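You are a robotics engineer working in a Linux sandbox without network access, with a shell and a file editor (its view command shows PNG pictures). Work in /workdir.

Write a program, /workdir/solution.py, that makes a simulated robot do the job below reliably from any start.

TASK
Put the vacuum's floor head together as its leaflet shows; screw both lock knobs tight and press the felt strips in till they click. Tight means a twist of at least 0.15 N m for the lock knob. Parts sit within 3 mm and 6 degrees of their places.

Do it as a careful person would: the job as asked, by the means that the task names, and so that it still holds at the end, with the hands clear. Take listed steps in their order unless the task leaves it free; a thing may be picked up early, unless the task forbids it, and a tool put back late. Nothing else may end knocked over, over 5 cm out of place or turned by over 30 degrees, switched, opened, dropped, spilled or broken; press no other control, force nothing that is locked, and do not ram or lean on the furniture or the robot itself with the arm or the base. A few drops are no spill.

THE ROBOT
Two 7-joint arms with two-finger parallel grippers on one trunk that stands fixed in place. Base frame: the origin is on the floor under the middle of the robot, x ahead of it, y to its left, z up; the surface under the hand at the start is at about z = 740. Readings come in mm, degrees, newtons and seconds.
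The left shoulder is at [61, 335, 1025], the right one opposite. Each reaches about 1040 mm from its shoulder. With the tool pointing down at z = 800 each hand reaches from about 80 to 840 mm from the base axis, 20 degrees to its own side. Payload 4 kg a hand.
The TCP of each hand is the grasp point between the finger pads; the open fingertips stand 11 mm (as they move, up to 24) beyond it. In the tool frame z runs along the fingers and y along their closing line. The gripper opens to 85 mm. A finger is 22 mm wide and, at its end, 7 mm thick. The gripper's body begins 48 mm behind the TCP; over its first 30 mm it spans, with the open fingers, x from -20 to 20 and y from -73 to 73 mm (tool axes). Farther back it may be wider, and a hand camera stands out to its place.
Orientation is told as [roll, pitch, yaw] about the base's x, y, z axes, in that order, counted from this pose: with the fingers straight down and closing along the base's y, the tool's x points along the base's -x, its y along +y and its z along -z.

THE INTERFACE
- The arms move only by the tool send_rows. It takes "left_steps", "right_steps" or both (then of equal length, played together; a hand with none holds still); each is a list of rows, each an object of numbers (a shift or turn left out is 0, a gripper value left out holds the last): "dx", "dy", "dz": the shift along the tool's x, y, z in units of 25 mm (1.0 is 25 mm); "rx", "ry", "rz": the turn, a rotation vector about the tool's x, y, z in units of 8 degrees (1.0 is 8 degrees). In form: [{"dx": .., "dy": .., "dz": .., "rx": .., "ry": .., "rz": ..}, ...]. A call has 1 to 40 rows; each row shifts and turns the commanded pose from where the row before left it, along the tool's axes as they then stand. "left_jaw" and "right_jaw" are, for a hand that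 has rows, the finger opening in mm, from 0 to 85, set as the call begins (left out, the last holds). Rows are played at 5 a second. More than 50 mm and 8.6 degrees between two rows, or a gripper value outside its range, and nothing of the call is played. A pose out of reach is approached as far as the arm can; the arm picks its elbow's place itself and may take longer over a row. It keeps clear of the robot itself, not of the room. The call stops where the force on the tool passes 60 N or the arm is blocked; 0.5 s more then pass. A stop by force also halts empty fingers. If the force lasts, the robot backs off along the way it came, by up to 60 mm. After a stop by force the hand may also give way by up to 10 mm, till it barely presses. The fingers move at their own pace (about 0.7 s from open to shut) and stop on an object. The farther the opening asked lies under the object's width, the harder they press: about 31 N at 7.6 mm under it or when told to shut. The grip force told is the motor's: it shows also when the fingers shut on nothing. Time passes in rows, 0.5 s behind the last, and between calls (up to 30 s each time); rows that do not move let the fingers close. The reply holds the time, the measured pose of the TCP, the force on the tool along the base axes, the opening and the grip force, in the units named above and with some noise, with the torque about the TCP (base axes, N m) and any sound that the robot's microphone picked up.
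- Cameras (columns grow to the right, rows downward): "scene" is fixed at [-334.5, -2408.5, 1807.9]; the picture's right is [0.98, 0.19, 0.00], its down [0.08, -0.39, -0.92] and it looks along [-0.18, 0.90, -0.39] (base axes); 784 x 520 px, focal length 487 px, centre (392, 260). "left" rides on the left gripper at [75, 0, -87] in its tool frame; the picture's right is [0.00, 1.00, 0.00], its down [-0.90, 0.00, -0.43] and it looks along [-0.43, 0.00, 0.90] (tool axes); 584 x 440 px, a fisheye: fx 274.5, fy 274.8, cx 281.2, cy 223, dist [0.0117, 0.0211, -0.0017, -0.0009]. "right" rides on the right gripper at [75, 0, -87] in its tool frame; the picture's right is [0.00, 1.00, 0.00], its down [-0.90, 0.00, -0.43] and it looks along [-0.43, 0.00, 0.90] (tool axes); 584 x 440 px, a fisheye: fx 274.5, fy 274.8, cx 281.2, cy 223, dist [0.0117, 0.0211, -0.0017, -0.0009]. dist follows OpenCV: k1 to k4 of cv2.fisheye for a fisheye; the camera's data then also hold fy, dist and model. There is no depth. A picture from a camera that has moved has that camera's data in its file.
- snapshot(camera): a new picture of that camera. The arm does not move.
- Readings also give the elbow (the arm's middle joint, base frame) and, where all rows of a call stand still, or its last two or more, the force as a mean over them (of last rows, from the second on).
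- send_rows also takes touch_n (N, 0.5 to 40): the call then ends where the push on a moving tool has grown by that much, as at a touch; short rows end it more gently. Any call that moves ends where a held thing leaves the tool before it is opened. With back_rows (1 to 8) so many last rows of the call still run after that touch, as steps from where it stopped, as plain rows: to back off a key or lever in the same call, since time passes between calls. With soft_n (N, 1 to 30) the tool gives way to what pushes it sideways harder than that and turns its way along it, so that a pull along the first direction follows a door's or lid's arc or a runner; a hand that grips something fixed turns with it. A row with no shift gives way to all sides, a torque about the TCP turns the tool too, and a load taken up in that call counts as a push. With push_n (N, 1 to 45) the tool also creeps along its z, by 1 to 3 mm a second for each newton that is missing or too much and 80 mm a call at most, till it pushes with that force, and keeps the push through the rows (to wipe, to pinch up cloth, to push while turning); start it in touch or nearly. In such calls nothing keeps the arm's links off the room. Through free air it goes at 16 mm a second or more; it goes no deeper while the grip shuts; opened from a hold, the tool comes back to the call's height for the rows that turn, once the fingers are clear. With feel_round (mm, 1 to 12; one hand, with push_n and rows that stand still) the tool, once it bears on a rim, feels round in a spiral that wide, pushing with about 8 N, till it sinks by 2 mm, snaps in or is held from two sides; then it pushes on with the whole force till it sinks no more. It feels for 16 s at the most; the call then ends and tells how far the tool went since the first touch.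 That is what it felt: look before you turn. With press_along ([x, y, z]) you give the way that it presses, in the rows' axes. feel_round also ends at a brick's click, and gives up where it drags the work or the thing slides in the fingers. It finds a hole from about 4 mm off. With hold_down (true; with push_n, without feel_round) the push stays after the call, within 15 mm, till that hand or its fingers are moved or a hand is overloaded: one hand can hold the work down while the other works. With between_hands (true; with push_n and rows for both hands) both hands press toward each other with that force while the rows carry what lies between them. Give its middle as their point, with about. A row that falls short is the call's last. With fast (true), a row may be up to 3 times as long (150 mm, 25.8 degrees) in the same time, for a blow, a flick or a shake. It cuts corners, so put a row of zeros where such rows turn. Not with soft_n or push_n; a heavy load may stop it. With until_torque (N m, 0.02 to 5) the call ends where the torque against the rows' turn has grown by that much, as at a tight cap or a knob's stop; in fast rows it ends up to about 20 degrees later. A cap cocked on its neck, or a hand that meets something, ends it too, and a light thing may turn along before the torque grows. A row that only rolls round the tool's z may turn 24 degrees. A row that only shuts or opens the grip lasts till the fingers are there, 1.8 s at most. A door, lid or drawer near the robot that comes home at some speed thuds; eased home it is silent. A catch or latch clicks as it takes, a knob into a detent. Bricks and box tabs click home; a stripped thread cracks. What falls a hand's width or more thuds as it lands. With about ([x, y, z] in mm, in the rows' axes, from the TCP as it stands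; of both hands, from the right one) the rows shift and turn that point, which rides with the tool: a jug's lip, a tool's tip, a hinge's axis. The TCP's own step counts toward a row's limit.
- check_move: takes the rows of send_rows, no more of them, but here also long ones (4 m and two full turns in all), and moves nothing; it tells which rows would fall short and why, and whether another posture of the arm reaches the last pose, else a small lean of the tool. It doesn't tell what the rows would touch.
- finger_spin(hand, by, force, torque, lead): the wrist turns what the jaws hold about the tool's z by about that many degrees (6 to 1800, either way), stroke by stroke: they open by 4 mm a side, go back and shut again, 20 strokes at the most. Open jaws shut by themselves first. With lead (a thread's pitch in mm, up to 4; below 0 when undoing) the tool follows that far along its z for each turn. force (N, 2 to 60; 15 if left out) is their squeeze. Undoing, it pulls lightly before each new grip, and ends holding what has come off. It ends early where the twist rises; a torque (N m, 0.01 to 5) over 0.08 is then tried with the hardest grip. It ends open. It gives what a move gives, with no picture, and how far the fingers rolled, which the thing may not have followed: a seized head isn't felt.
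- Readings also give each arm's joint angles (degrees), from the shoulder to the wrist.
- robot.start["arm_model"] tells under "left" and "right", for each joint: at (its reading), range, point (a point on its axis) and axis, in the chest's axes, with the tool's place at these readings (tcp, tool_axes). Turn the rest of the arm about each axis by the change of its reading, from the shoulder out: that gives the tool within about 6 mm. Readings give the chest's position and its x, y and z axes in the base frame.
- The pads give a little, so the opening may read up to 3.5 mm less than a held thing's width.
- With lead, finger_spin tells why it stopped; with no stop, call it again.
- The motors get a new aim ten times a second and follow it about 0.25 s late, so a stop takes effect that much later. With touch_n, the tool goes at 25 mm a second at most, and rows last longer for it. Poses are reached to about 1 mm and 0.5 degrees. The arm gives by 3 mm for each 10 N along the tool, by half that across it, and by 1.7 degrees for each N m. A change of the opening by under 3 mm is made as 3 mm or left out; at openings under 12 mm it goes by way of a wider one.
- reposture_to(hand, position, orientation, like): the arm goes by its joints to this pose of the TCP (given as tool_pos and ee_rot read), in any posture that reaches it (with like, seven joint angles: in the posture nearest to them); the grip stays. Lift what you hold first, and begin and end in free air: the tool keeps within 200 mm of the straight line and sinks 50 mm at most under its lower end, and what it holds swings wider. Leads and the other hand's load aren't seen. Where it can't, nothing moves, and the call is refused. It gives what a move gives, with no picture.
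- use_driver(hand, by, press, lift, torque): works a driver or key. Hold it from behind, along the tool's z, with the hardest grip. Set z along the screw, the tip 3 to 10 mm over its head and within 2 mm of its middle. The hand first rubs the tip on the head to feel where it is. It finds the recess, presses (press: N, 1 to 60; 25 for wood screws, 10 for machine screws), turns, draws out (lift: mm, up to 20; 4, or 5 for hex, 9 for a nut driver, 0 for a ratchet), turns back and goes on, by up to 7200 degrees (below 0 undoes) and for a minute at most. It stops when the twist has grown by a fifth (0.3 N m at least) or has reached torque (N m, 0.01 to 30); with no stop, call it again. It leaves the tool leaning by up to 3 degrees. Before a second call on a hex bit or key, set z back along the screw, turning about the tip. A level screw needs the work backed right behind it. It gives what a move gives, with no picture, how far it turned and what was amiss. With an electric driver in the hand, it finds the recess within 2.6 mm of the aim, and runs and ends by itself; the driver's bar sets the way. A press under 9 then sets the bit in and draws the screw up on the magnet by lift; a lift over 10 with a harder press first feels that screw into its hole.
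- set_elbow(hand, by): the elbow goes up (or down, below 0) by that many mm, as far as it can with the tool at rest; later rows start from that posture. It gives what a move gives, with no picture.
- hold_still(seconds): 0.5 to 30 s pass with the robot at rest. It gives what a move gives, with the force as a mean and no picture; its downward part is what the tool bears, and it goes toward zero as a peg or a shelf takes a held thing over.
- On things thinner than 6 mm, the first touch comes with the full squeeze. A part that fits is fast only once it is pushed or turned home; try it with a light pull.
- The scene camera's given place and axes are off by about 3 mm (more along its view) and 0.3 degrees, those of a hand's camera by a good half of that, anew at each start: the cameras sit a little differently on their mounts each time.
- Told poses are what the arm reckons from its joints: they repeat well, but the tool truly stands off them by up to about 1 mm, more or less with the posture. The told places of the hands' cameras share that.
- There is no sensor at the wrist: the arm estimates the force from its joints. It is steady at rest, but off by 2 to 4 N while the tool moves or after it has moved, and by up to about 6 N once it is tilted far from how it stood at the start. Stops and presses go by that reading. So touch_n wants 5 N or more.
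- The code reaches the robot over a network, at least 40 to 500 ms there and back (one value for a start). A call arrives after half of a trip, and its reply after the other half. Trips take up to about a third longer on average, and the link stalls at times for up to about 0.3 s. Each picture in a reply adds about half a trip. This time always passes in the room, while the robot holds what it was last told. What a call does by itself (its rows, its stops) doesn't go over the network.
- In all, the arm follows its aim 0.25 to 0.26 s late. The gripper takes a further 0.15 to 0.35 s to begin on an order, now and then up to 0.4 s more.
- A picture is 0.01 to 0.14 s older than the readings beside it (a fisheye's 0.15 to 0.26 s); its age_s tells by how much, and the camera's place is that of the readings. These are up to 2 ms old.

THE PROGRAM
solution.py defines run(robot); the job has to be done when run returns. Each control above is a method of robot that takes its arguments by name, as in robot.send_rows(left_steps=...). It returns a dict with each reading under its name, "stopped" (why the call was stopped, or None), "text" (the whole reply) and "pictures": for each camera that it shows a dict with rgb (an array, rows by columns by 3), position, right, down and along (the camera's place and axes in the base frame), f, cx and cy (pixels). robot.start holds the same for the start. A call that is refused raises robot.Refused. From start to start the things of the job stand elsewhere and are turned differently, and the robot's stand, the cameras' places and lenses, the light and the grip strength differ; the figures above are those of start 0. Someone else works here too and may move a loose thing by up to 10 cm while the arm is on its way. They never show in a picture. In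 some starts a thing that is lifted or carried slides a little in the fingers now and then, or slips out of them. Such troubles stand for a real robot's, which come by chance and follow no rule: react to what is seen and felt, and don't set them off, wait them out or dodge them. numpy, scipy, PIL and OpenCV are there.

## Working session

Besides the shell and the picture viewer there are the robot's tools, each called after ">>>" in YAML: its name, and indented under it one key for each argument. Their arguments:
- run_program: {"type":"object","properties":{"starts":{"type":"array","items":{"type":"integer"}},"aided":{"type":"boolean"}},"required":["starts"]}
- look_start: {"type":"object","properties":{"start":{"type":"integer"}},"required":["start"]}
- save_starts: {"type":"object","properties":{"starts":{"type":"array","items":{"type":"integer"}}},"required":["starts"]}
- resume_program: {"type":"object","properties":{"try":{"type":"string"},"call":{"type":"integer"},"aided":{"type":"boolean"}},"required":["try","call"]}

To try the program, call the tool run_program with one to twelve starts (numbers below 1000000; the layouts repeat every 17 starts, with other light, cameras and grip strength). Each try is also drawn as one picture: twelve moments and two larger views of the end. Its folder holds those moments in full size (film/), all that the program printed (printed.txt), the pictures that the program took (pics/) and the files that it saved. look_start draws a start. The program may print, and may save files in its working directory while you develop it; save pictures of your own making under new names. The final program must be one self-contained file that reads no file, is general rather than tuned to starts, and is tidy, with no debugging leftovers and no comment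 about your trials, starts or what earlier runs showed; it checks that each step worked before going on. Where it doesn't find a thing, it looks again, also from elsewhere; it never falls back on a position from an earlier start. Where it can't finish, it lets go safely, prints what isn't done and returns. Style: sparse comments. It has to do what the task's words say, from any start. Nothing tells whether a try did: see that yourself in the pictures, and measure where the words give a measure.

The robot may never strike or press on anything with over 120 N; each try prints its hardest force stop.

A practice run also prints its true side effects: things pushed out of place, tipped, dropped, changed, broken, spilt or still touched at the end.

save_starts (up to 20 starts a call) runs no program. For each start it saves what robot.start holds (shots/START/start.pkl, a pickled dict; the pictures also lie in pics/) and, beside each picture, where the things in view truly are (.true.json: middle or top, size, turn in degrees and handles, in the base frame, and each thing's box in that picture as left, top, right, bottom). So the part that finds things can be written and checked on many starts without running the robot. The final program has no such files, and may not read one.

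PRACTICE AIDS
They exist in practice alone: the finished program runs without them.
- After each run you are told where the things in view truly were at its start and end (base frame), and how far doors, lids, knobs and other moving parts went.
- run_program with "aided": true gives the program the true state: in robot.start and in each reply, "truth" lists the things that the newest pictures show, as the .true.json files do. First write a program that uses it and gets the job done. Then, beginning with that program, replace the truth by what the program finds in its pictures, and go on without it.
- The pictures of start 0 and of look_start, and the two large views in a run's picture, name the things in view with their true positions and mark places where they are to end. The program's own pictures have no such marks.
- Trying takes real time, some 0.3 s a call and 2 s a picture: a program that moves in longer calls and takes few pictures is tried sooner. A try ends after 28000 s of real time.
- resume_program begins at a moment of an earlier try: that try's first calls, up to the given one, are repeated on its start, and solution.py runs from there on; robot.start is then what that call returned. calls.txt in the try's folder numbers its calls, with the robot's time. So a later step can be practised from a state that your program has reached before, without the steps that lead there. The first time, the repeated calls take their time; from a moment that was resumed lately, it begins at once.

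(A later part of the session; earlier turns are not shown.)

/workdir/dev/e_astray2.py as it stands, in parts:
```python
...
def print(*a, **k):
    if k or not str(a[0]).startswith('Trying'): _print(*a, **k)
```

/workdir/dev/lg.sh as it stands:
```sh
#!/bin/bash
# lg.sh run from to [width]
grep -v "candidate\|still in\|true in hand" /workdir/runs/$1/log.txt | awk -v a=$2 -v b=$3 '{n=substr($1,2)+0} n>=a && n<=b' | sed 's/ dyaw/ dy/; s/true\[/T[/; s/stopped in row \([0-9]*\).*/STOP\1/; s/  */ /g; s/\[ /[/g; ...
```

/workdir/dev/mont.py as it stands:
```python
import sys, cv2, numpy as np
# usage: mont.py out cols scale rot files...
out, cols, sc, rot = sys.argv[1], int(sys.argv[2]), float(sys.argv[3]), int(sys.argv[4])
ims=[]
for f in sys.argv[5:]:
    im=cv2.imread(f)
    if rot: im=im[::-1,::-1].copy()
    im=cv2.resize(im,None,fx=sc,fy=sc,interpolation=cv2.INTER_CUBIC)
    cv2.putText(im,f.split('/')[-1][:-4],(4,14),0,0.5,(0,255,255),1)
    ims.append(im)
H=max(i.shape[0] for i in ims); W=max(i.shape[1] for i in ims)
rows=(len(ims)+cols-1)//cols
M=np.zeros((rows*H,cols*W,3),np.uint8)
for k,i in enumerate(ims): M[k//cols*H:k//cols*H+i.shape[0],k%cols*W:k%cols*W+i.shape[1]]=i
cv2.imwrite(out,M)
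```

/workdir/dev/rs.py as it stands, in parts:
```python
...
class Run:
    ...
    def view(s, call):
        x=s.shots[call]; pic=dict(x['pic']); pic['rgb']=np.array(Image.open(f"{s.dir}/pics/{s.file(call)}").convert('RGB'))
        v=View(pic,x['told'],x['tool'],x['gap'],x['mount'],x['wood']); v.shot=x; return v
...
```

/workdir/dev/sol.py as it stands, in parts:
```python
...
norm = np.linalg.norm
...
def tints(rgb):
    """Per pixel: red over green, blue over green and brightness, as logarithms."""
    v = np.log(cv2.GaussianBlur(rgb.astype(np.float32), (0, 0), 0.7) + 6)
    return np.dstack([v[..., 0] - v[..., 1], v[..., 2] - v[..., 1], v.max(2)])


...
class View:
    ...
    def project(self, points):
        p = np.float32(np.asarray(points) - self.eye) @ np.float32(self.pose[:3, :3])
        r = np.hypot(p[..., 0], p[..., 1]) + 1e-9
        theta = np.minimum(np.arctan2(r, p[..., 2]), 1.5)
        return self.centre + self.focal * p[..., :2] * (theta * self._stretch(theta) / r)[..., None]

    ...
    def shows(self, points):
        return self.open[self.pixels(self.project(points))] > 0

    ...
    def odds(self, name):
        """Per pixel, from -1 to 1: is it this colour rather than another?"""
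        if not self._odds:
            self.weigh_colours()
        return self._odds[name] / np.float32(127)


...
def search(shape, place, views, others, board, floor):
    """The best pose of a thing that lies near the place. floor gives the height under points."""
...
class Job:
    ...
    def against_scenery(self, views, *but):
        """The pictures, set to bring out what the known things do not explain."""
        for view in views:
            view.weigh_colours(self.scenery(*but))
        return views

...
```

```bash
cd /workdir/dev; ./lg.sh 027_start121 666 772 200; grep -E "^#(69[0-9]|70[0-9]|71[0-3]) " ../runs/027_start121/trace.txt | cut -c1-230
```

```text
#666 shell [0.87 0.33 0.59 0.02 -0.04 0.05] 0.61 @[549.8 62.5 751.6] y0.1 err[0.76 1.61 0.6] dy 0.1 T[590, 61, 778]
#666 ==== GO lock knob real 1195
#674 refined lock knob @[396.3 -88.8 749.3] y-180.0 err[0.29 1.21 0.13] dy 14.0 T[396, -90, 755] (0.75 0.82 4361.77)
#675 plan lock knob True left 25.40 49.40 0.20 0.02 0.00 0.00 [597.99 -37.37 794.59]
#679 before grip lock knob @[396.1 -88.9 749.2] y-180.0 err[0.12 1.07 0.05] dy 14.0 T[396, -90, 755] 0.73 0.89 1347.49 [0.22 0.03]
#685 at grip [0.63 -0.17 -0.18 0.11 -0.05 0.08] None
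#686 gripped 25.20 36.10 [0.63 -0.07 -0.08 0.11 -0.05 0.08]
#688 in hand lock knob @[395.8 -88.7 748.9] y-179.9 err[-0.2 0.28 -0.28] dy 14.1 T[396, -89, 755] [-0.51 1.04 0.] 0.55
#693 in hand lock knob @[598.5 -36.9 821.] y15.4 err[0.64 1.16 -0.16] dy 14.4 tilt 1/0 T[598, -38, 827] [-0.21 -0.1 -1.24 -0.02 1.08 -0.] 0.69 0.69
#693 shell [-0.08 0.4 0.05 0.12 0.02 -0.02] 0.70 @[549.7 62.9 751.6] y0.1 err[0.68 1.94 0.62] dy 0.1 T[590, 61, 778]
#698 down (0 0) 6.44 [-0.3 -0.41]
#699 reply finger_spin ['fingers rolled: 720.0', 'strokes: 5']
#699 spin 720.00 [597.7 -38.1 824.1] 824.30
#701 reply finger_spin ['fingers rolled: 720.0', 'strokes: 5']
#701 spin 720.00 [597.7 -37.7 822.1] 822.30
#703 reply finger_spin ['fingers rolled: 720.0', 'strokes: 5']
#703 spin 720.00 [597.6 -37.8 819.5] 820.30
#705 reply finger_spin ['fingers rolled: 2.0', 'strokes: 2', 'stopped: the twist at the wrist rose to the torque asked for']
#705 stop the twist at the wrist rose to the torque asked for
#705 spin 2.00 the twist at the wrist rose to the torque asked for [598.1 -35. 819.5] 820.29
#707 reply finger_spin ['fingers rolled: 2.0', 'strokes: 2', 'stopped: the twist at the wrist rose to the torque asked for']
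#707 stop the twist at the wrist rose to the torque asked for
#713 shell [-0.06 1.97 -0.24 -0. -0.01 0.03] 0.26 @[549.6 64.8 751.2] y0.1 err[-0.38 -5.08 0.17] dy 4.1 T[591, 70, 778]
#713 TROUBLE the shell is no longer where it was
#713 ==== UPSET lock knob real 1642
#723 review [-0.4 9.78 -0.32 -0.03 -0.01 -3.96] [-0.48 9.97 -0.01 -0. -0.02 -3.93] 0.67 @[549.2 72.8 751.4] y-3.8 err[-0.92 0.09 0.41] dy 0.2 T[591, 70, 778]
#723 ==== GO lock knob real 1656
#731 refined lock knob @[416.2 -35.9 748.9] y165.0 err[0.19 1.11 -0.21] dy -65.0 T[416, -37, 755] (0.74 0.82 4268.96)
#732 plan lock knob True left 25.40 49.40 0.20 0.00 0.00 0.00 [603.73 169.4 794.4]
#736 before grip lock knob @[416.1 -36. 749.2] y165.0 err[0.09 0.97 0.04] dy -65.0 T[416, -37, 755] 0.71 0.84 1345.79 [0.18 0.05]
#742 at grip [0. 0.42 0.44 0.15 0.1 0.2] None
#743 gripped 25.90 35.70 [-0.17 0.16 0.64 0.15 -0. 0.2]
#745 in hand lock knob @[415.7 -35.1 748.9] y165.2 err[-0.31 0.87 -0.3] dy -64.8 T[416, -36, 755] [-0.55 0.87 -0.] 0.69
#750 in hand lock knob @[602.7 170.3 820.7] y-123.6 err[-0.29 0.36 -0.44] dy -64.6 T[603, 170, 827] [-0.16 0.11 0.03 -0.04 -0.49 0.] 0.79 0.79
#750 shell [0.38 -0.27 -0.04 0.01 -0.02 0.02] 0.60 @[549.5 72.5 751.4] y-3.8 err[-0.56 -0.19 0.37] dy 0.2 T[591, 70, 778]
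#755 down (0 0) 6.57 [0.36 -0.17]
#756 reply finger_spin ['fingers rolled: 720.0', 'strokes: 5']
#756 spin 720.00 [601.9 171.2 827.2] 826.40
#758 reply finger_spin ['fingers rolled: 720.0', 'strokes: 5']
#758 spin 720.00 [601.4 171.6 823.7] 824.40
#760 reply finger_spin ['fingers rolled: 720.0', 'strokes: 5']
#760 spin 720.00 [602.2 172.1 822.5] 822.40
#762 reply finger_spin ['fingers rolled: 11.0', 'strokes: 2', 'stopped: the twist at the wrist rose to the torque asked for']
#762 stop the twist at the wrist rose to the torque asked for
#762 spin 11.00 the twist at the wrist rose to the torque asked for [602.3 172.3 822.6] 822.37
#764 reply finger_spin ['fingers rolled: 2.0', 'strokes: 2', 'stopped: the twist at the wrist rose to the torque asked for']
#764 stop the twist at the wrist rose to the torque asked for
#770 shell [-1.63 2.18 0.36 -0.1 -0.02 0.55] 0.62 @[548. 74.8 751.7] y-3.2 err[-0.02 -0.47 0.76] dy -0.2 T[589, 73, 778]
#770 ==== GO felt strip real 2066
#691 left 27 to [598.39 -38.36 847.28] aim [0. 0. 0.] at [ 0.31  0.86 -0.98] [0.02 0.08 0.16] lag [ 0.38  0.66 -0.57] F [-0.8, 0.2, 0.0] q [ 22.  62. -35.  50.  31.  76. 116.] 
#694 left 1 to [597.7  -38.09 842.86] aim [0. 0. 0.] at [0.1  0.69 0.54] [ 0.1  -0.13  0.28] lag [0. 0. 0.] F [-0.7, 0.1, -0.9] q [ 22.  61. -34.  52.  32.  74. 114.] 
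#695 left 1 to [597.63 -38.57 839.48] aim [0. 0. 0.] at [-0.03  0.27 -0.18] [ 0.15 -0.12 -0.02] lag [ 0.2  -0.45  0.37] F [0.0, 0.3, 0.0] q [ 22.  61. -34.  52.  32.  74. 115.] 
#696 left 1 to [597.7  -38.42 836.87] aim [0. 0. 0.] at [ 0.1   0.82 -0.17] [ 0.2  -0.15 -0.17] lag [ 0.09 -0.32 -0.01] F [0.4, 0.5, 0.3] q [ 22.  61. -34.  52.  32.  74. 115.] 
#697 left 1 to [597.63 -38.76 833.98] aim [0. 0. 0.] at [-0.23  0.96 -1.08] [ 0.32 -0.05  0.18] lag [ 0.24 -0.63 -0.13] F [-0.5, 0.7, 0.3] q [ 22.  62. -34.  52.  32.  73. 114.] 
#698 left 13 to [597.84 -38.96 821.65] aim [-0.08  0.08  4.66] at [-0.44  0.46  4.65] [ 0.33 -0.01 -0.12] lag [ 0.08 -0.88 -0.8 ] F [-0.4, 0.9, 1.3] q [ 22.  62. -34.  53.  32.  72. 115.] STOP
#700 left 1 to [597.7 -38.1 824.1] aim [0. 0. 0.] at [0.  0.1 0. ] [0. 0. 0.] lag [ 0.08 -0.88 -0.8 ] F [-0.6, 2.4, -0.6] q [ 23.  61. -30.  54.  28.  70. 116.] 
#702 left 1 to [597.7 -37.7 822.1] aim [0. 0. 0.] at [0. 0. 0.] [0. 0. 0.] lag [ 0.08 -0.88 -0.8 ] F [-1.4, 0.8, -1.6] q [ 23.  60. -30.  55.  28.  69. 117.] 
#704 left 1 to [597.6 -37.8 819.5] aim [0. 0. 0.] at [0.  0.  0.1] [0. 0. 0.] lag [ 0.08 -0.88 -0.8 ] F [-0.7, 1.6, -1.6] q [ 23.  60. -30.  56.  28.  68. 117.] 
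#706 left 1 to [598.1 -35.  819.5] aim [0. 0. 0.] at [-0.1 -0.1 -0.3] [0. 0. 0.] lag [ 0.08 -0.88 -0.8 ] F [-1.3, 1.0, -2.0] q [ 22.  61. -31.  56.  30.  68. 125.] 
#709 left 7 to [596.13 -29.98 848.7 ] aim [0. 0. 0.] at [ 0.17 -0.12  0.8 ] [0. 0. 0.] lag [ 0.08 -0.88 -0.8 ] F [-1.2, 1.0, -3.1] q [ 22.  60. -33.  53.  30.  74. 134.] 
#711 left 2 to [596.13 -29.98 848.7 ] aim [0. 0. 0.] at [ 0.07 -0.12  0.3 ] [0. 0. 0.] lag [ 0.08 -0.88 -0.8 ] F [-1.3, 0.9, -3.1] q [ 22.  60. -33.  53.  30.  74. 134.] 
```

```bash
cd /workdir/dev; cat > t_down.py <<'E'
import glob,re,collections,numpy as np
D=collections.defaultdict(list)
for f in sorted(glob.glob('../runs/0[12][0-9]_start*/log.txt')):
    if int(f.split('/')[2][:3])<14: continue
    name=None; seq=[]
    for l in open(f):
        m=re.search(r'==== (GO|UPSET) (.*) real',l)
        if m or 'END' in l:
            if seq: D[name].append((f.split('/')[2],seq))
            seq=[]; name=m and m.group(2)
        m=re.search(r' down \(.*?\) (-?[\d.]+)',l)
        if m: seq.append(float(m.group(1)))
        m=re.search(r' down again (-?[\d.]+)',l)
        if m and seq: seq[-1]=float(m.group(1))
for n,v in D.items():
    last=np.array([s[-1] for _,s in v]); rej=sorted(x for _,s in v for x in s[:-1])
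    print(n,len(v),'last pct',np.percentile(last,[0,10,50,90,97,100]).round(1),'rejected',np.round(rej,1).tolist()[:40])
E
python3 t_down.py
```

```text
suction throat 45 last pct [-0.4 -0.3  0.1  1.2  1.3  1.4] rejected [1.6, 2.1, 5.4, 7.5]
brush motor 44 last pct [-1.3 -0.6  0.2  0.9  1.1  1.4] rejected [1.7, 1.8, 1.8, 2.1, 2.4, 2.4, 2.5, 2.5, 2.8, 2.9, 3.1, 5.2, 6.2]
idler gear 41 last pct [-1.7 -0.4  0.6  1.1  1.4  1.5] rejected [1.6, 1.6, 1.8, 1.8, 1.8, 2.0, 15.1, 15.8]
bearing block 82 last pct [-0.8 -0.5 -0.   0.4  0.5  1.4] rejected [3.0, 8.0, 10.2, 11.4, 12.6]
brush roll 43 last pct [-5.2 -0.6  0.4  1.2  1.4  7.4] rejected [6.0, 6.4, 6.5, 7.4, 7.5, 9.1, 10.1, 10.4, 10.5, 11.6, 30.7]
rear wheel 84 last pct [-2.6  0.2  0.6  1.3  9.5 28.7] rejected [1.5, 1.7, 1.7, 1.8, 1.8, 1.8, 2.0, 2.0, 2.0, 2.0, 2.1, 2.2, 2.2, 2.3, 2.5, 2.7, 4.3, 4.5, 5.0, 5.1, 5.8, 7.4, 7.6, 7.8, 8.4, 8.9, 9.7, 27.3, 27.4, 27.9, 28.1, 28.1, 28.2, 28.2, 28.2, 28.3, 28.6, 28.6, 28.9, 28.9]
front roller 73 last pct [-1.  -0.5  0.3  0.8  1.1  1.4] rejected [3.1, 3.2, 3.5, 4.2, 4.7, 6.3, 6.4]
sole plate 38 last pct [-0.1  0.2  0.6  0.8  1.1  1.2] rejected [4.9, 7.0, 7.9, 11.1, 11.7, 12.2]
lock knob 81 last pct [-0.2  5.2  6.5  6.9  7.1  7.9] rejected [8.3, 9.1, 9.1, 9.2, 9.7, 9.9, 9.9, 10.0, 10.1, 10.1, 10.1, 10.2, 10.5, 10.6, 10.6, 10.7, 10.7, 10.8]
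felt strip 77 last pct [ 0.7  1.4  1.8  2.4  2.8 10.3] rejected []
```

```bash
cd /workdir/dev; grep -n "TROUBLE" ../runs/027_start120/log.txt ../runs/027_start125/log.txt | cut -c1-150; n=$(grep TROUBLE ../runs/027_start120/log.txt | sed 's/#\([0-9]*\).*/\1/'); ./lg.sh 027_start120 $((n-22)) $((n+45)) 190
```

```text
../runs/027_start120/log.txt:205:#668 t1174 TROUBLE the lock knob was not gripped well
../runs/027_start125/log.txt:273:#820 t1671 TROUBLE the left hand did not get there: stopped in row 8 (left hand): the held thing left the tool; the c
#647 shell [0.44 -0.69 0.57 -0.02 -0.02 0.05] 0.66 @[600.4 59.7 751.2] y-0.1 err[0.39 -1.4 0.25] dy -0.1 T[641, 61, 778]
#647 ==== GO lock knob real 1224
#656 refined lock knob @[630.3 -238.3 748.5] y134.8 err[0.29 -0.31 -0.61] dy -82.2 T[630, -238, 755] (0.72 0.86 4268.14)
#657 plan lock knob True right 25.40 49.40 0.20 0.02 0.00 0.00 [648.16 -40.41 794.24]
#661 before grip lock knob @[630.6 -238.4 748.8] y134.8 err[0.59 -0.42 -0.37] dy -82.2 T[630, -238, 755] 0.77 0.83 1393.51 [0.32 0.04]
#667 at grip [-0.07 0.14 0.54 -0.14 0.2 -0.09] None
#668 gripped 17.20 0.00 [-0.23 -0.12 0.54 -0.14 0.2 -0.09]
#668 TROUBLE the lock knob was not gripped well
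#668 ==== UPSET lock knob real 1251
#679 review [0.95 -0.08 -0.56 -0.05 0.01 -0.31] [0.31 0.24 -0.16 0.01 -0.02 -0.01] 0.70 @[600.7 59.9 751.1] y-0.1 err[0.69 -1.16 0.09] dy -0.1 T[641, 61, 778]
#679 ==== GO lock knob real 1269
#688 refined lock knob @[630.1 -239.4 748.8] y134.8 err[22.06 -52.41 -0.37] dy -80.2 T[608, -187, 755] (-0.99 0.01 -3897.77)
#692 searched lock knob @[625.7 -240. 747.6] y111.8 err[12.13 -53.95 -5.91] dy 76.8 tilt 75/0 T[608, -187, 755] (-0.99 0.03 -2024.59)
#704 hunt at lock knob @[608.2 -187.5 748.5] y0.0 err[0.21 -0.47 -0.68] dy -35.0 T[608, -187, 755]
```

```bash
cd /workdir; ls runs/026_start125/pics | grep png | sort -n | tail -75 | tr '\n' ' '; echo; grep -n "finger_spin" runs/026_start125/calls.txt | tail -2; tail -1 runs/026_start125/calls.txt
```

```text
911_left.png 915_left.png 920_left.png 930_left.png 935_left.png 957_left.png 961_left.png 965_left.png 969_left.png 974_left.png 983_left.png 988_left.png 1008_left.png 1013_left.png 1017_left.png 1021_left.png 1025_left.png 1029_left.png 1033_left.png 1038_right.png 1042_right.png 1046_right.png 1050_right.png 1054_right.png 1058_right.png 1064_left.png 1068_left.png 1072_left.png 1076_left.png 1080_left.png 1084_left.png 1088_left.png 1092_left.png 1096_left.png 1102_left.png 1106_left.png 1110_left.png 1114_left.png 1118_left.png 1122_left.png 1128_right.png 1132_right.png 1136_right.png 1140_right.png 1144_right.png 1148_right.png 1152_right.png 1156_right.png 1160_right.png 1165_left.png 1169_left.png 1173_left.png 1178_left.png 1182_left.png 1186_left.png 1190_left.png 1194_left.png 1198_left.png 1202_left.png 1206_left.png 1211_left.png 1220_left.png 1234_left.png 1239_left.png 1243_left.png 1248_left.png 1257_left.png 1271_left.png 1275_left.png 1280_left.png 1289_left.png 1294_left.png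 1313_left.png 1317_left.png 1322_left.png 
887:887 1816.5 s finger_spin
889:889 1829.3 s finger_spin
1255 2518.8 s send_rows
```

```bash
cd /workdir/runs/026_start125/pics; python3 /workdir/dev/mont.py /workdir/dev/m.png 5 0.62 0 988_left.png 1008_left.png 1013_left.png 1017_left.png 1021_left.png 1025_left.png 1029_left.png 1033_left.png 1064_left.png 1068_left.png 1072_left.png 1076_left.png 1080_left.png 1084_left.png 1088_left.png 1092_left.png 1096_left.png 1102_left.png 1110_left.png 1118_left.png 1165_left.png 1178_left.png 1190_left.png 1206_left.png 1211_left.png
```

```text
(no output)
```

View /workdir/dev/m.png

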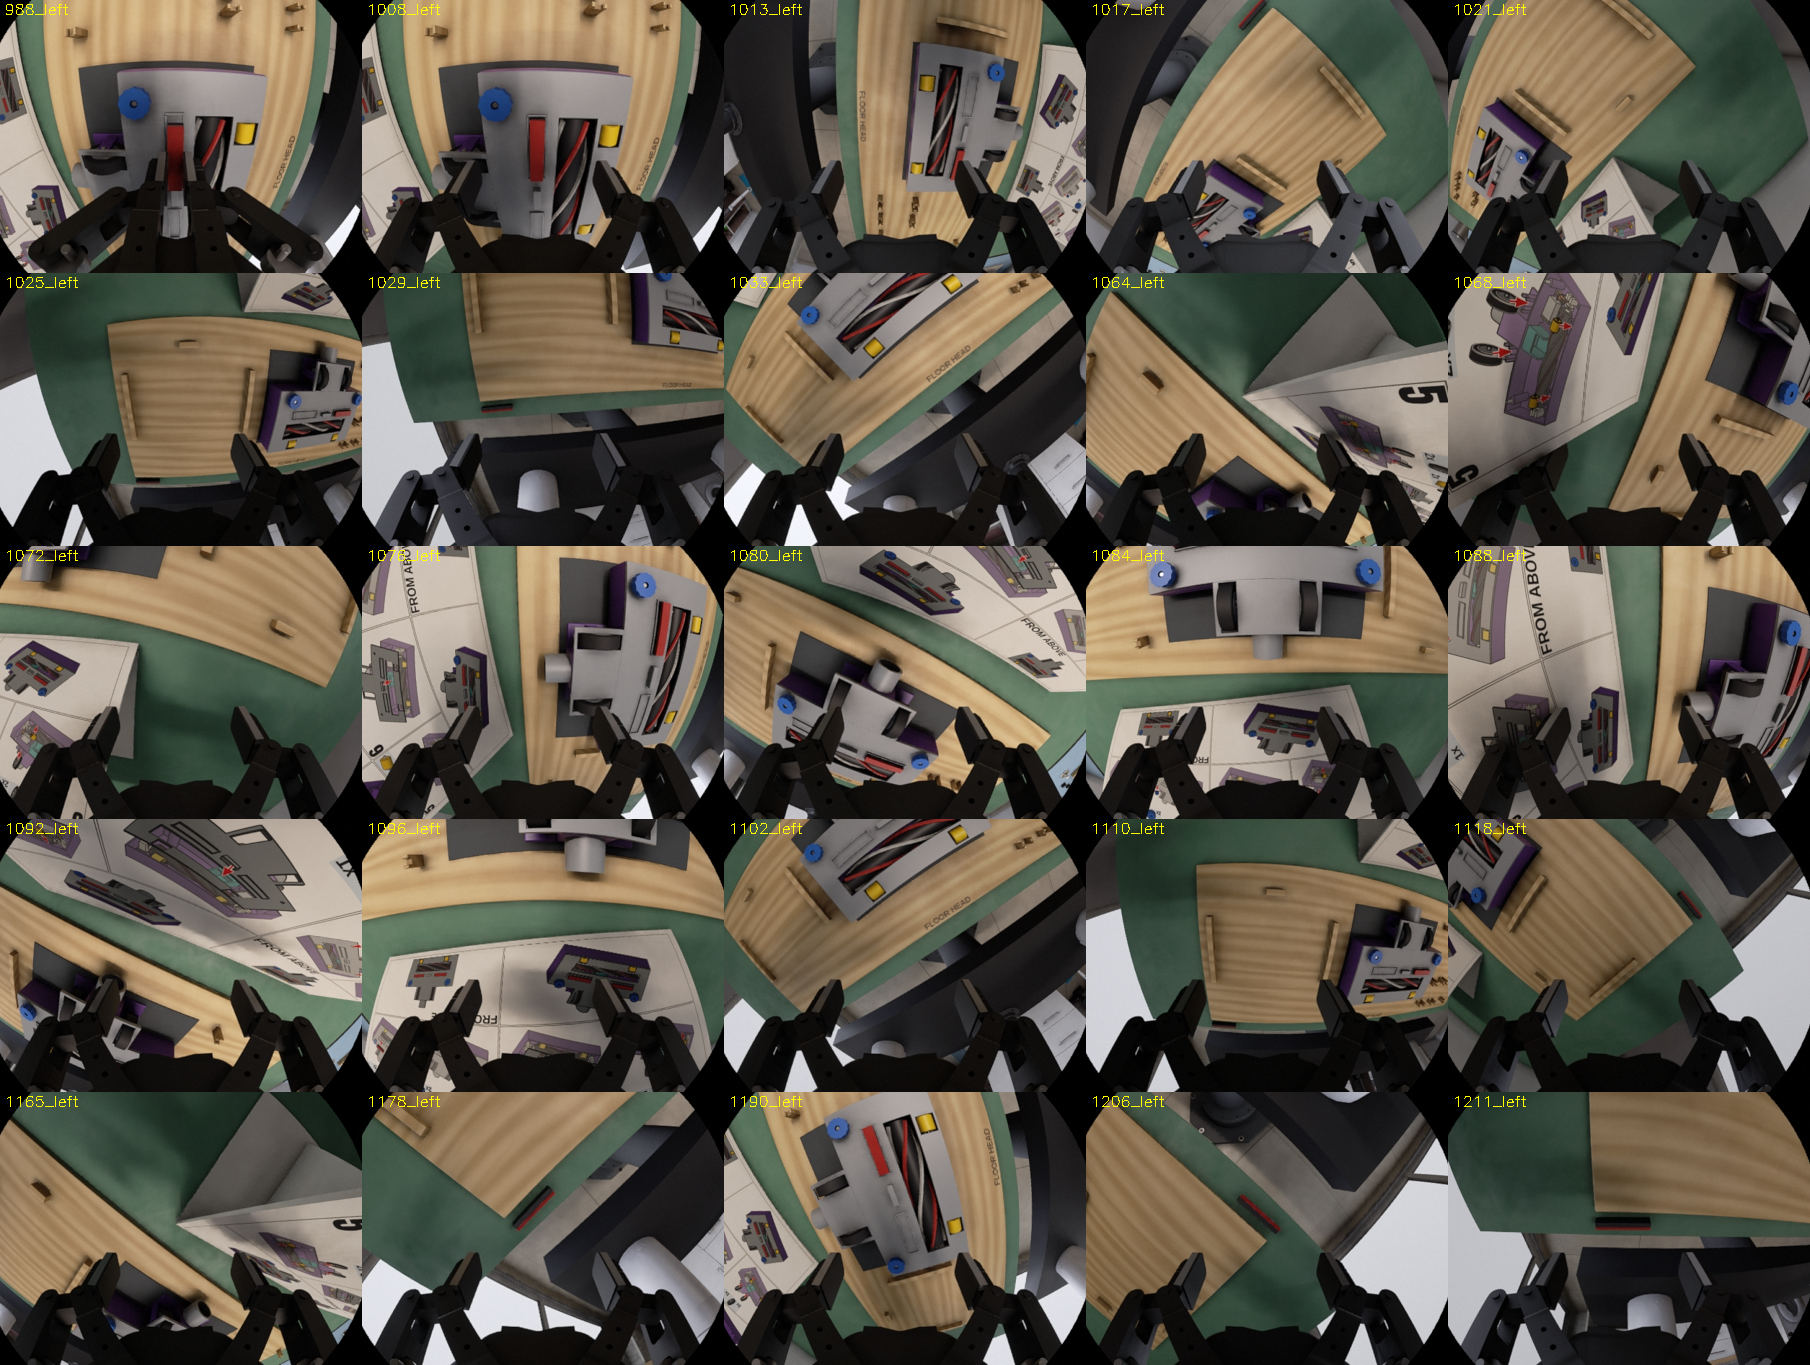

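```bash
cd /workdir/dev; grep -n "felt" ../runs/027_start125/log.txt | cut -c1-200 | head -40; cat t_hunt.py; cat restore.py
```

```text
21:#106 t171 candidate felt strip @[351.  232.4 748.9] y-19.0 err[ 0.02 -0.64 -0.46] dyaw -0.0 tilt 0/0 true[351, 233, 754] (0.62 0.83 3582.25)
22:#106 t171 candidate felt strip @[ 483.1 -281.   758.7] y-100.7 err[ 132.12 -514.05    0.04] dyaw -81.7 tilt 180/0 true[351, 233, 754] (0.18 0.44 -653.17)
23:#106 t171 candidate felt strip @[282.8 222.7 745.1] y-174.0 err[-69.52  -7.31 -12.22] dyaw 25.0 tilt 136/0 true[351, 233, 754] (-0.11 0.33 -397.74)
24:#106 t171 candidate felt strip @[295.2 187.4 755.8] y-110.8 err[-60.18 -44.01   1.65] dyaw 88.2 tilt 92/0 true[351, 233, 754] (-0.01 0.46 -323.23)
25:#106 t171 candidate felt strip @[ 686.8 -192.4  752.1] y-167.9 err[ 332.95 -425.74   -5.48] dyaw 31.1 tilt 141/0 true[351, 233, 754] (0.25 0.58 903.98)
26:#106 t171 candidate felt strip @[651.1 171.6 734.4] y174.6 err[301.89 -57.3  -20.96] dyaw 13.6 tilt 107/0 true[351, 233, 754] (0.23 0.49 790.85)
236:#670 t1392 ==== GO felt strip real 1926
237:#678 t1405 refined felt strip @[350.6 232.4 748.7] y-18.7 err[-0.4  -0.6  -0.69] dyaw 0.3 tilt 0/0 true[351, 233, 754] (0.80 0.90 5791.32)
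238:#679 t1405 plan felt strip True left 11.70 35.70 0.32 0.04 0.00 0.00 [462.97 -48.49 794.58]
239:#683 t1410 before grip felt strip @[350.7 232.2 749. ] y-18.7 err[-0.34 -0.84 -0.33] dyaw 0.3 tilt 0/0 true[351, 233, 754] 0.92 0.96 1390.85 [0.25 0.06]
242:#692 t1422 in hand felt strip @[350.2 232.8 749.4] y-18.7 err[-0.77 -0.22  0.05] dyaw 0.3 tilt 0/0 true[351, 233, 754] [ 1.35 -0.04  0.  ] 0.76
244:#697 t1432 in hand felt strip @[462.9 -47.6 813.6] y-179.5 err[-0.12 -0.52  0.21] dyaw -0.5 tilt 1/0 true[463, -47, 818] [-0.04 -0.16 -0.11 -0.04  0.53 -0.01] 0.89 0.89
250:#717 t1459   still in felt strip 0.70 [0.25 0.24] 2104.08
251:#717 t1459 ==== GO felt strip real 2009
252:#766 t1528 candidate felt strip @[277.1 389.9 745.6] y6.7 err[-0.58 -1.24 -0.42] dyaw 5.7 tilt 90/90 true[273, 391, 746] (-0.08 0.84 2244.56)
253:#766 t1528 candidate felt strip @[598.2   3.1 805.7] y-173.1 err[138.52  48.72   2.68] dyaw 5.9 tilt 130/0 true[463, -47, 800] (0.35 0.55 960.15)
254:#766 t1528 candidate felt strip @[587.2  91.1 805.9] y-172.1 err[126.88 140.61   3.05] dyaw 6.9 tilt 128/0 true[463, -47, 800] (-0.05 0.48 -21.44)
255:#766 t1528 candidate felt strip @[572.8  30.7 771.1] y-145.4 err[108.03  80.37 -32.36] dyaw 33.6 tilt 137/0 true[463, -47, 800] (-0.29 0.51 50.91)
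256:#766 t1528 candidate felt strip @[406.6 139.1 753.9] y84.2 err[-56.36 181.5  -46.13] dyaw 83.2 tilt 90/0 true[463, -47, 800] (-0.42 0.77 459.59)
257:#766 t1528 candidate felt strip @[505.8 137.5 755.8] y-89.6 err[ 41.71 182.05 -48.01] dyaw 89.4 tilt 145/0 true[463, -47, 800] (-0.24 0.60 378.47)
258:#766 t1528 candidate felt strip @[666.  194.1 756.8] y124.9 err[201.11 237.09 -41.86] dyaw -56.1 tilt 73/0 true[463, -47, 800] (0.16 0.55 1217.52)
259:#766 t1528 candidate felt strip @[669.  -30.3 750.6] y-172.8 err[202.92  16.38 -52.85] dyaw 6.2 tilt 138/0 true[463, -47, 800] (0.17 0.69 982.62)
260:#766 t1528 candidate felt strip @[ 710.4 -215.7  749.5] y95.5 err[ 247.38 -168.67  -55.12] dyaw -85.5 tilt 180/0 true[463, -47, 800] (0.52 0.42 506.13)
261:#766 t1528 hunt at felt strip @[665.9 -30.6 742.5] y0.0 err[202.92  16.38 -52.85] dyaw -1.0 tilt 0/0 true[463, -47, 800]
262:#778 t1579 searched felt strip @[673.7 -31.4 767.7] y-173.1 err[209.28  15.33 -36.74] dyaw 5.9 tilt 162/0 true[463, -47, 800] (0.64 0.43 3803.17)
263:#778 t1579 hunt at felt strip @[601.5   1.7 798. ] y0.0 err[138.52  48.72   2.68] dyaw -1.0 tilt 0/0 true[463, -47, 800]
264:#790 t1605 searched felt strip @[568.8   2.6 758. ] y179.0 err[105.81  49.62 -46.69] dyaw -2.0 tilt 180/0 true[463, -47, 800] (0.03 0.38 -263.06)
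265:#790 t1605 hunt at felt strip @[272.4 389.8 740.9] y0.0 err[-0.58 -1.24 -0.42] dyaw -1.0 tilt 0/90 true[273, 391, 746]
266:#803 t1634 searched felt strip @[277.  390.5 745.7] y14.3 err[-0.69 -0.63 -0.32] dyaw 13.3 tilt 90/90 true[273, 391, 746] (0.22 0.76 5486.86)
267:#804 t1634 plan felt strip False left 59.70 69.70 0.75 15.10 15.00 90.00 [483.72 294.77 757.81]
268:#808 t1655 before grip felt strip @[276.9 390.7 745.4] y-16.3 err[-0.74 -0.41 -0.61] dyaw -17.3 tilt 90/90 true[273, 391, 746] -0.08 0.83 1836.35 [0.49 0.19]
271:#817 t1667 in hand felt strip @[276.1 390.3 745.7] y-179.2 err[-1.52  0.11 -0.33] dyaw -0.2 tilt 90/90 true[273, 390, 746] [0.71 0.   0.  ] 0.70
274:#820 t1671 ==== UPSET felt strip real 2237
275:#834 t1696 candidate felt strip @[372.6 365.2 747.6] y-6.0 err[-0.44 -0.76 -1.77] dyaw -0.0 tilt 0/0 true[373, 366, 754] (0.73 0.86 5377.21)
276:#834 t1696 hunt at felt strip @[372.6 365.2 747.6] y0.0 err[-0.44 -0.76 -1.77] dyaw 6.0 tilt 0/0 true[373, 366, 754]
277:#846 t1718 searched felt strip @[372.3 365.1 748.2] y-6.0 err[-0.66 -0.95 -1.15] dyaw -0.0 tilt 0/0 true[373, 366, 754] (0.78 0.84 9135.19)
281:#854 t1734   still in felt strip 0.82 [0.35 0.47] 2237.93
282:#854 t1734 ==== GO felt strip real 2297
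283:#862 t1750 refined felt strip @[372.5 365.1 748.6] y-5.9 err[-0.5  -0.86 -0.73] dyaw 0.1 tilt 0/0 true[373, 366, 754] (0.82 0.88 6186.97)
284:#863 t1750 plan felt strip True left 11.70 35.70 0.32 0.11 0.00 0.00 [461.73  68.16 794.53]
"""replays the wide views of the logged hunts"""
from rs import *
import re
for run in sys.argv[1:]:
    r=Run(run); L=open(r.dir+'/log.txt').read().split('\n'); prev=0; cs=sorted(r.shots)
    for l in L:
        m=re.match(r'#(\d+) t\d+ hunt at (\w+ \w+)',l)
        if not m: continue
        c=int(m[1]); before=[k for k in cs if k<=c]
        marks=[int(x.split()[0][1:]) for x in L if re.search('searched|UPSET|TROUBLE|GIVEN|review|====',x) and x.startswith('#') and int(x.split()[0][1:])<=c]
        ks=[k for k in before if k>max(marks)]
        if len(ks)<3: continue
        job=r.job(ks[-1]); part=[p for p in job.parts if p.name==m[2] and p.pose is None and p.seat is None]
        if not part: continue
        part=part[0]; vs=[r.view(k) for k in ks]; known=[apply(job.body(p).pose,p.shape.middle) for p in job.parts if p.name==m[2] and p.pose is not None]
        ts=[t for k in cs if abs(k-c)<70 and k>=ks[0] for t in r.shots[k]['truth'] if t['name']==m[2] and all(norm(q-t['centre'])>12 for q in known)]
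        t0=time.time(); ps=job.likely_places(part,vs,3)
        if ts: p=np.array(ts[0]['centre'],float); d=[round(norm(q-p)) for q in ps]; seen=sum(v.shows(p[None])[0] and norm(v.eye-p)<430 for v in vs)
        print(run[-2:],c,m[2],len(vs),'views',*((apply(inv(job.shell),p).round(),'seen',seen,d,'OK' if d and d[0]<13 else 'MISS') if ts else ('no truth',len(ps))),'%.0fs'%(time.time()-t0),flush=True)
def _fill(job, state):
    job.parts = [Part(step) for step in STEPS for _ in step.seats]
    arms = {a.side: a for a in job.arms}
    for p, d in zip(job.parts, state['parts']):
        d = dict(d)
        if state.get('version'):
            d['seat'] = None if d['seat'] is None else p.step.seats[d['seat']]
            d['shunned'] = [(arms[s], q, c) for s, q, c in d['shunned']]
        elif d['seat'] is not None: d['seat'] = min(p.step.seats, key=lambda s: norm((s - d['seat'])[:3, 3]))
        vars(p).update({k: v for k, v in d.items() if k in vars(p)})
    job.shell, job.board, job.working = state['shell'], state['board'], arms.get(state['working'])
```

```bash
cd /workdir/dev; cat rs.py; cat > t_f2.py <<'E'
from rs import *
r=Run('027_start125'); cs=sorted(r.shots)
ks=[k for k in cs if 717<k<=808]
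job=r.job(803); part=[p for p in job.parts if p.name=='felt strip' and p.seat is None][0]
p=np.array([273,391,746.])
tiles=[]
vs=[r.view(k) for k in ks]; vs=[(k,v) for k,v in zip(ks,vs) if v.shows(p[None])[0] and norm(v.eye-p)<430]
job.against_scenery([v for _,v in vs],part)
for k,v in vs:
    u=v.project(p[None])[0].astype(int); 
    def cut(im):
        im=cv2.copyMakeBorder(im,60,60,60,60,cv2.BORDER_CONSTANT)
        return cv2.resize(im[u[1]+15:u[1]+105,u[0]+15:u[0]+105],None,fx=2.4,fy=2.4,interpolation=cv2.INTER_NEAREST)
    g=lambda n: cv2.cvtColor(np.uint8((v.odds(n)+1)*127),cv2.COLOR_GRAY2BGR)
    tiles.append(np.vstack([cut(v.rgb[...,::-1].copy()),cut(g('red')),cut(g('dark'))]))
    t=(tints(v.rgb)-v.wood)[u[1]-3:u[1]+4,u[0]]
    print(k,np.round(t,2).tolist())
cv2.imwrite('m.png',np.hstack(tiles))
E
export OMP_NUM_THREADS=1 OPENBLAS_NUM_THREADS=1; python3 t_f2.py
```

```text
"""views from a logged run"""
from ds import *
import os
from PIL import Image
sol.note=lambda *a: None
class Run:
    def __init__(s, run):
        s.dir=f'/workdir/runs/{run}'; s.shots={x['call']:x for x in pickle.load(open(s.dir+'/shots.pkl','rb'))}
        s.files=sorted((f for f in os.listdir(s.dir+'/pics') if f.endswith('.png') and not f.startswith('000_')),key=lambda f:int(f.split('_')[0]))
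        s.calls=[l.split() for l in open(s.dir+'/calls.txt') if l[0].isdigit()]
    def file(s, call):
        return s.files[len(s.files)-len(s.shots)+sorted(s.shots).index(call)]
    def view(s, call):
        x=s.shots[call]; pic=dict(x['pic']); pic['rgb']=np.array(Image.open(f"{s.dir}/pics/{s.file(call)}").convert('RGB'))
        v=View(pic,x['told'],x['tool'],x['gap'],x['mount'],x['wood']); v.shot=x; return v
    def views(s,a,b): return [s.view(c) for c in s.shots if a<=c<=b]
    def job(s, call):
        x=s.shots[call]; n=int(s.dir.split('start')[1])%17
        class R: start=pickle.load(open(f'/workdir/shots/{n}/start.pkl','rb'))
        job=Job(R); job.shell,job.board=x['shell'],x['board']
        for p,(name,pose,held,seat) in zip(job.parts,x['parts']): p.pose,p.held,p.seat=pose,held,seat
        job.working=[a for a in job.arms if a.side==x['side']][0]
        return job
725 [[0.5199999809265137, 0.3100000023841858, -0.44999998807907104], [0.3199999928474426, 0.33000001311302185, -0.6299999952316284], [0.12999999523162842, 0.33000001311302185, -0.7900000214576721], [-0.009999999776482582, 0.3400000035762787, -0.8899999856948853], [-0.10000000149011612, 0.3400000035762787, -0.9200000166893005], [-0.12999999523162842, 0.3400000035762787, -0.9399999976158142], [-0.14000000059604645, 0.3400000035762787, -0.9599999785423279]]
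737 [[-0.4300000071525574, 0.10000000149011612, -1.9900000095367432], [-0.3799999952316284, 0.15000000596046448, -2.390000104904175], [-0.2199999988079071, 0.30000001192092896, -2.119999885559082], [-0.1599999964237213, 0.36000001430511475, -1.6200000047683716], [-0.12999999523162842, 0.36000001430511475, -1.340000033378601], [-0.009999999776482582, 0.36000001430511475, -1.1799999475479126], [0.23000000417232513, 0.3400000035762787, -0.9900000095367432]]
795 [[-0.10000000149011612, 0.2800000011920929, -0.7200000286102295], [-0.10000000149011612, 0.28999999165534973, -0.7200000286102295], [-0.10000000149011612, 0.2800000011920929, -0.7300000190734863], [-0.10000000149011612, 0.2800000011920929, -0.7300000190734863], [-0.10000000149011612, 0.27000001072883606, -0.7300000190734863], [-0.10000000149011612, 0.27000001072883606, -0.7400000095367432], [-0.10000000149011612, 0.27000001072883606, -0.7400000095367432]]
799 [[-0.2199999988079071, 0.3199999928474426, -1.6200000047683716], [-0.20999999344348907, 0.33000001311302185, -1.3300000429153442], [-0.18000000715255737, 0.3400000035762787, -1.159999966621399], [-0.1599999964237213, 0.36000001430511475, -1.0800000429153442], [-0.15000000596046448, 0.36000001430511475, -1.0499999523162842], [-0.14000000059604645, 0.3700000047683716, -1.059999942779541], [-0.14000000059604645, 0.3700000047683716, -1.059999942779541]]
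803 [[0.9599999785423279, 0.30000001192092896, -0.6000000238418579], [0.75, 0.3499999940395355, -0.800000011920929], [0.49000000953674316, 0.36000001430511475, -1.0199999809265137], [0.2199999988079071, 0.33000001311302185, -1.2100000381469727], [0.019999999552965164, 0.33000001311302185, -1.3300000429153442], [-0.07999999821186066, 0.3199999928474426, -1.3899999856948853], [-0.12999999523162842, 0.3199999928474426, -1.409999966621399]]
808 [[-0.27000001072883606, 0.3499999940395355, -2.509999990463257], [-0.25, 0.3799999952316284, -2.4700000286102295], [-0.20999999344348907, 0.4000000059604645, -2.390000104904175], [-0.1899999976158142, 0.3700000047683716, -2.1600000858306885], [-0.18000000715255737, 0.3499999940395355, -1.7000000476837158], [-0.1599999964237213, 0.3400000035762787, -1.3799999952316284], [-0.12999999523162842, 0.3499999940395355, -1.309999942779541]]
```

View /workdir/dev/m.png

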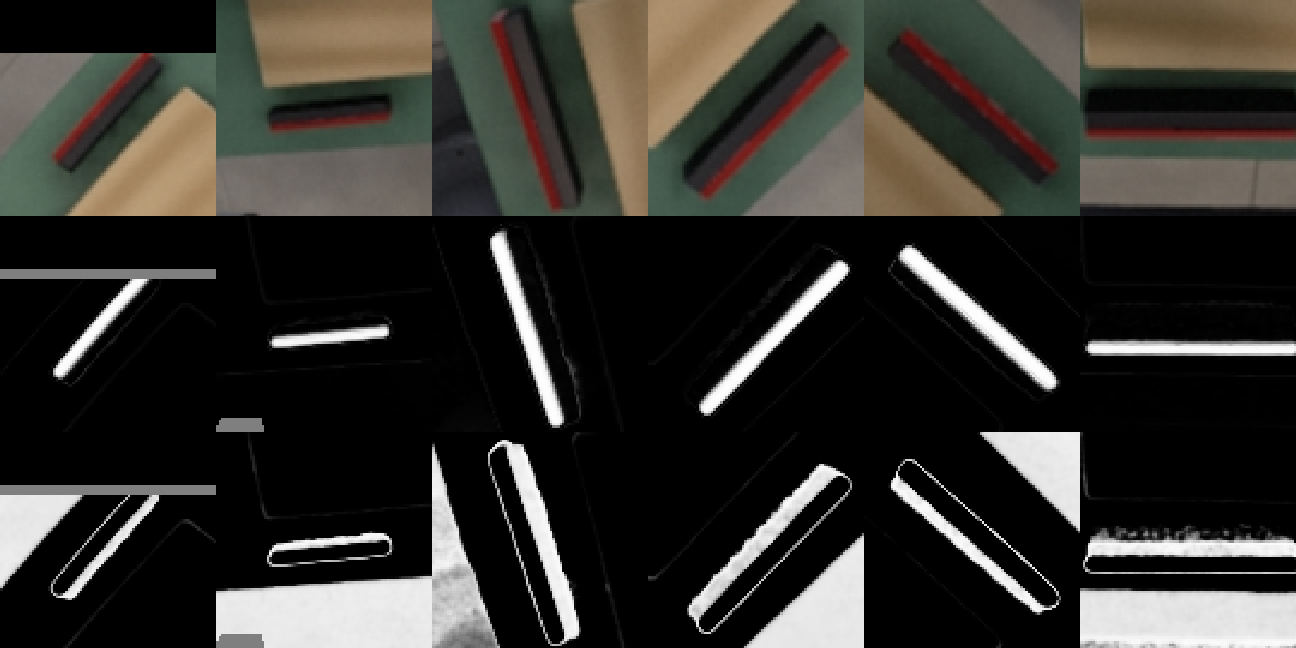

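```bash
cd /workdir/dev; cat both.sh; cat t_survey.py; ls -d ../runs/02*; 
```

```text
export OMP_NUM_THREADS=1 OPENBLAS_NUM_THREADS=1
(python3 $1 008_start1 009_start19 009_start20 009_start23 009_start25 > /tmp/o1 & python3 $1 009_start27 009_start30 009_start31 009_start33 >/tmp/o2; wait); cat /tmp/o1 /tmp/o2
from ds import *
def note(tag,part,pose,*a): LOG.append('%s %s %s %.0f %s'%(tag,part.name,apply(inv(T)@pose,part.shape.middle),angle(pose[:3,2],Z),np.array(a[0])))
sol.note=note
class R: pass
for run in sys.argv[1:]:
    LOG=[]
    vs=load(run,MOUNTS[run]); T=shell_truth(vs); n=int(run.split('start')[1])%17
    R.start=pickle.load(open(f'/workdir/shots/{n}/start.pkl','rb'))
    job=Job(R); t0=time.time()
    try: job.find_shell([a.first_view for a in job.arms]); print(run,'shell',untwist(inv(T)@job.shell),'%.1fs'%(time.time()-t0))
    except AttributeError: print(run,'shell needs a look')
    job.shell=job.board=T@shift(z=.8)
    vs=[v for v in vs if v.tag in('cal','survey')]
    t0=time.time(); job.find_parts(vs)
    print('  %.1fs'%(time.time()-t0),len(LOG),'candidates')
    truth={(t['name'],tuple(t['centre'])):t for v in vs for t in v.truth}.values()
    for t in truth:
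        if t['name'] not in SHAPES or 'shell' in t['name']: continue
        tb=truth_body(t); ps=[p for p in job.parts if p.shape is tb.shape and p.pose is not None]
        d=min([(*apart(tb.shape,p.pose,tb.pose),angle(p.pose[:3,2],Z)) for p in ps],default=(999,0,0))
        loose=tb.shape not in CRADLES
        if d[0]>3 or (abs(d[2]-t['tilt'])>7 if loose and t['tilt'] else d[1]>5):
            print('  BAD',t['name'],apply(inv(T),t['centre']),t['tilt'],np.round(d,1)); print('\n'.join('      '+l for l in LOG if t['name'] in l))
    open(f'/tmp/log_{run}','w').write('\n'.join(LOG))
../runs/020_start101
../runs/020_start75
../runs/020_start79
../runs/020_start80
../runs/020_start85
../runs/020_start87
../runs/020_start88
../runs/020_start91
../runs/021_start106
../runs/021_start107
../runs/021_start110
../runs/021_start111
../runs/021_start112
../runs/021_start115
../runs/021_start116
../runs/021_start117
../runs/022_start110
../runs/023_start68
../runs/023_start69
../runs/023_start70
../runs/023_start74
../runs/024_start200
../runs/024_start201
../runs/024_start202
../runs/024_start203
../runs/025_start202
../runs/026_start118
../runs/026_start119
../runs/026_start120
../runs/026_start121
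../runs/026_start122
../runs/026_start123
../runs/026_start124
../runs/026_start125
../runs/027_start120
../runs/027_start121
../runs/027_start125
```

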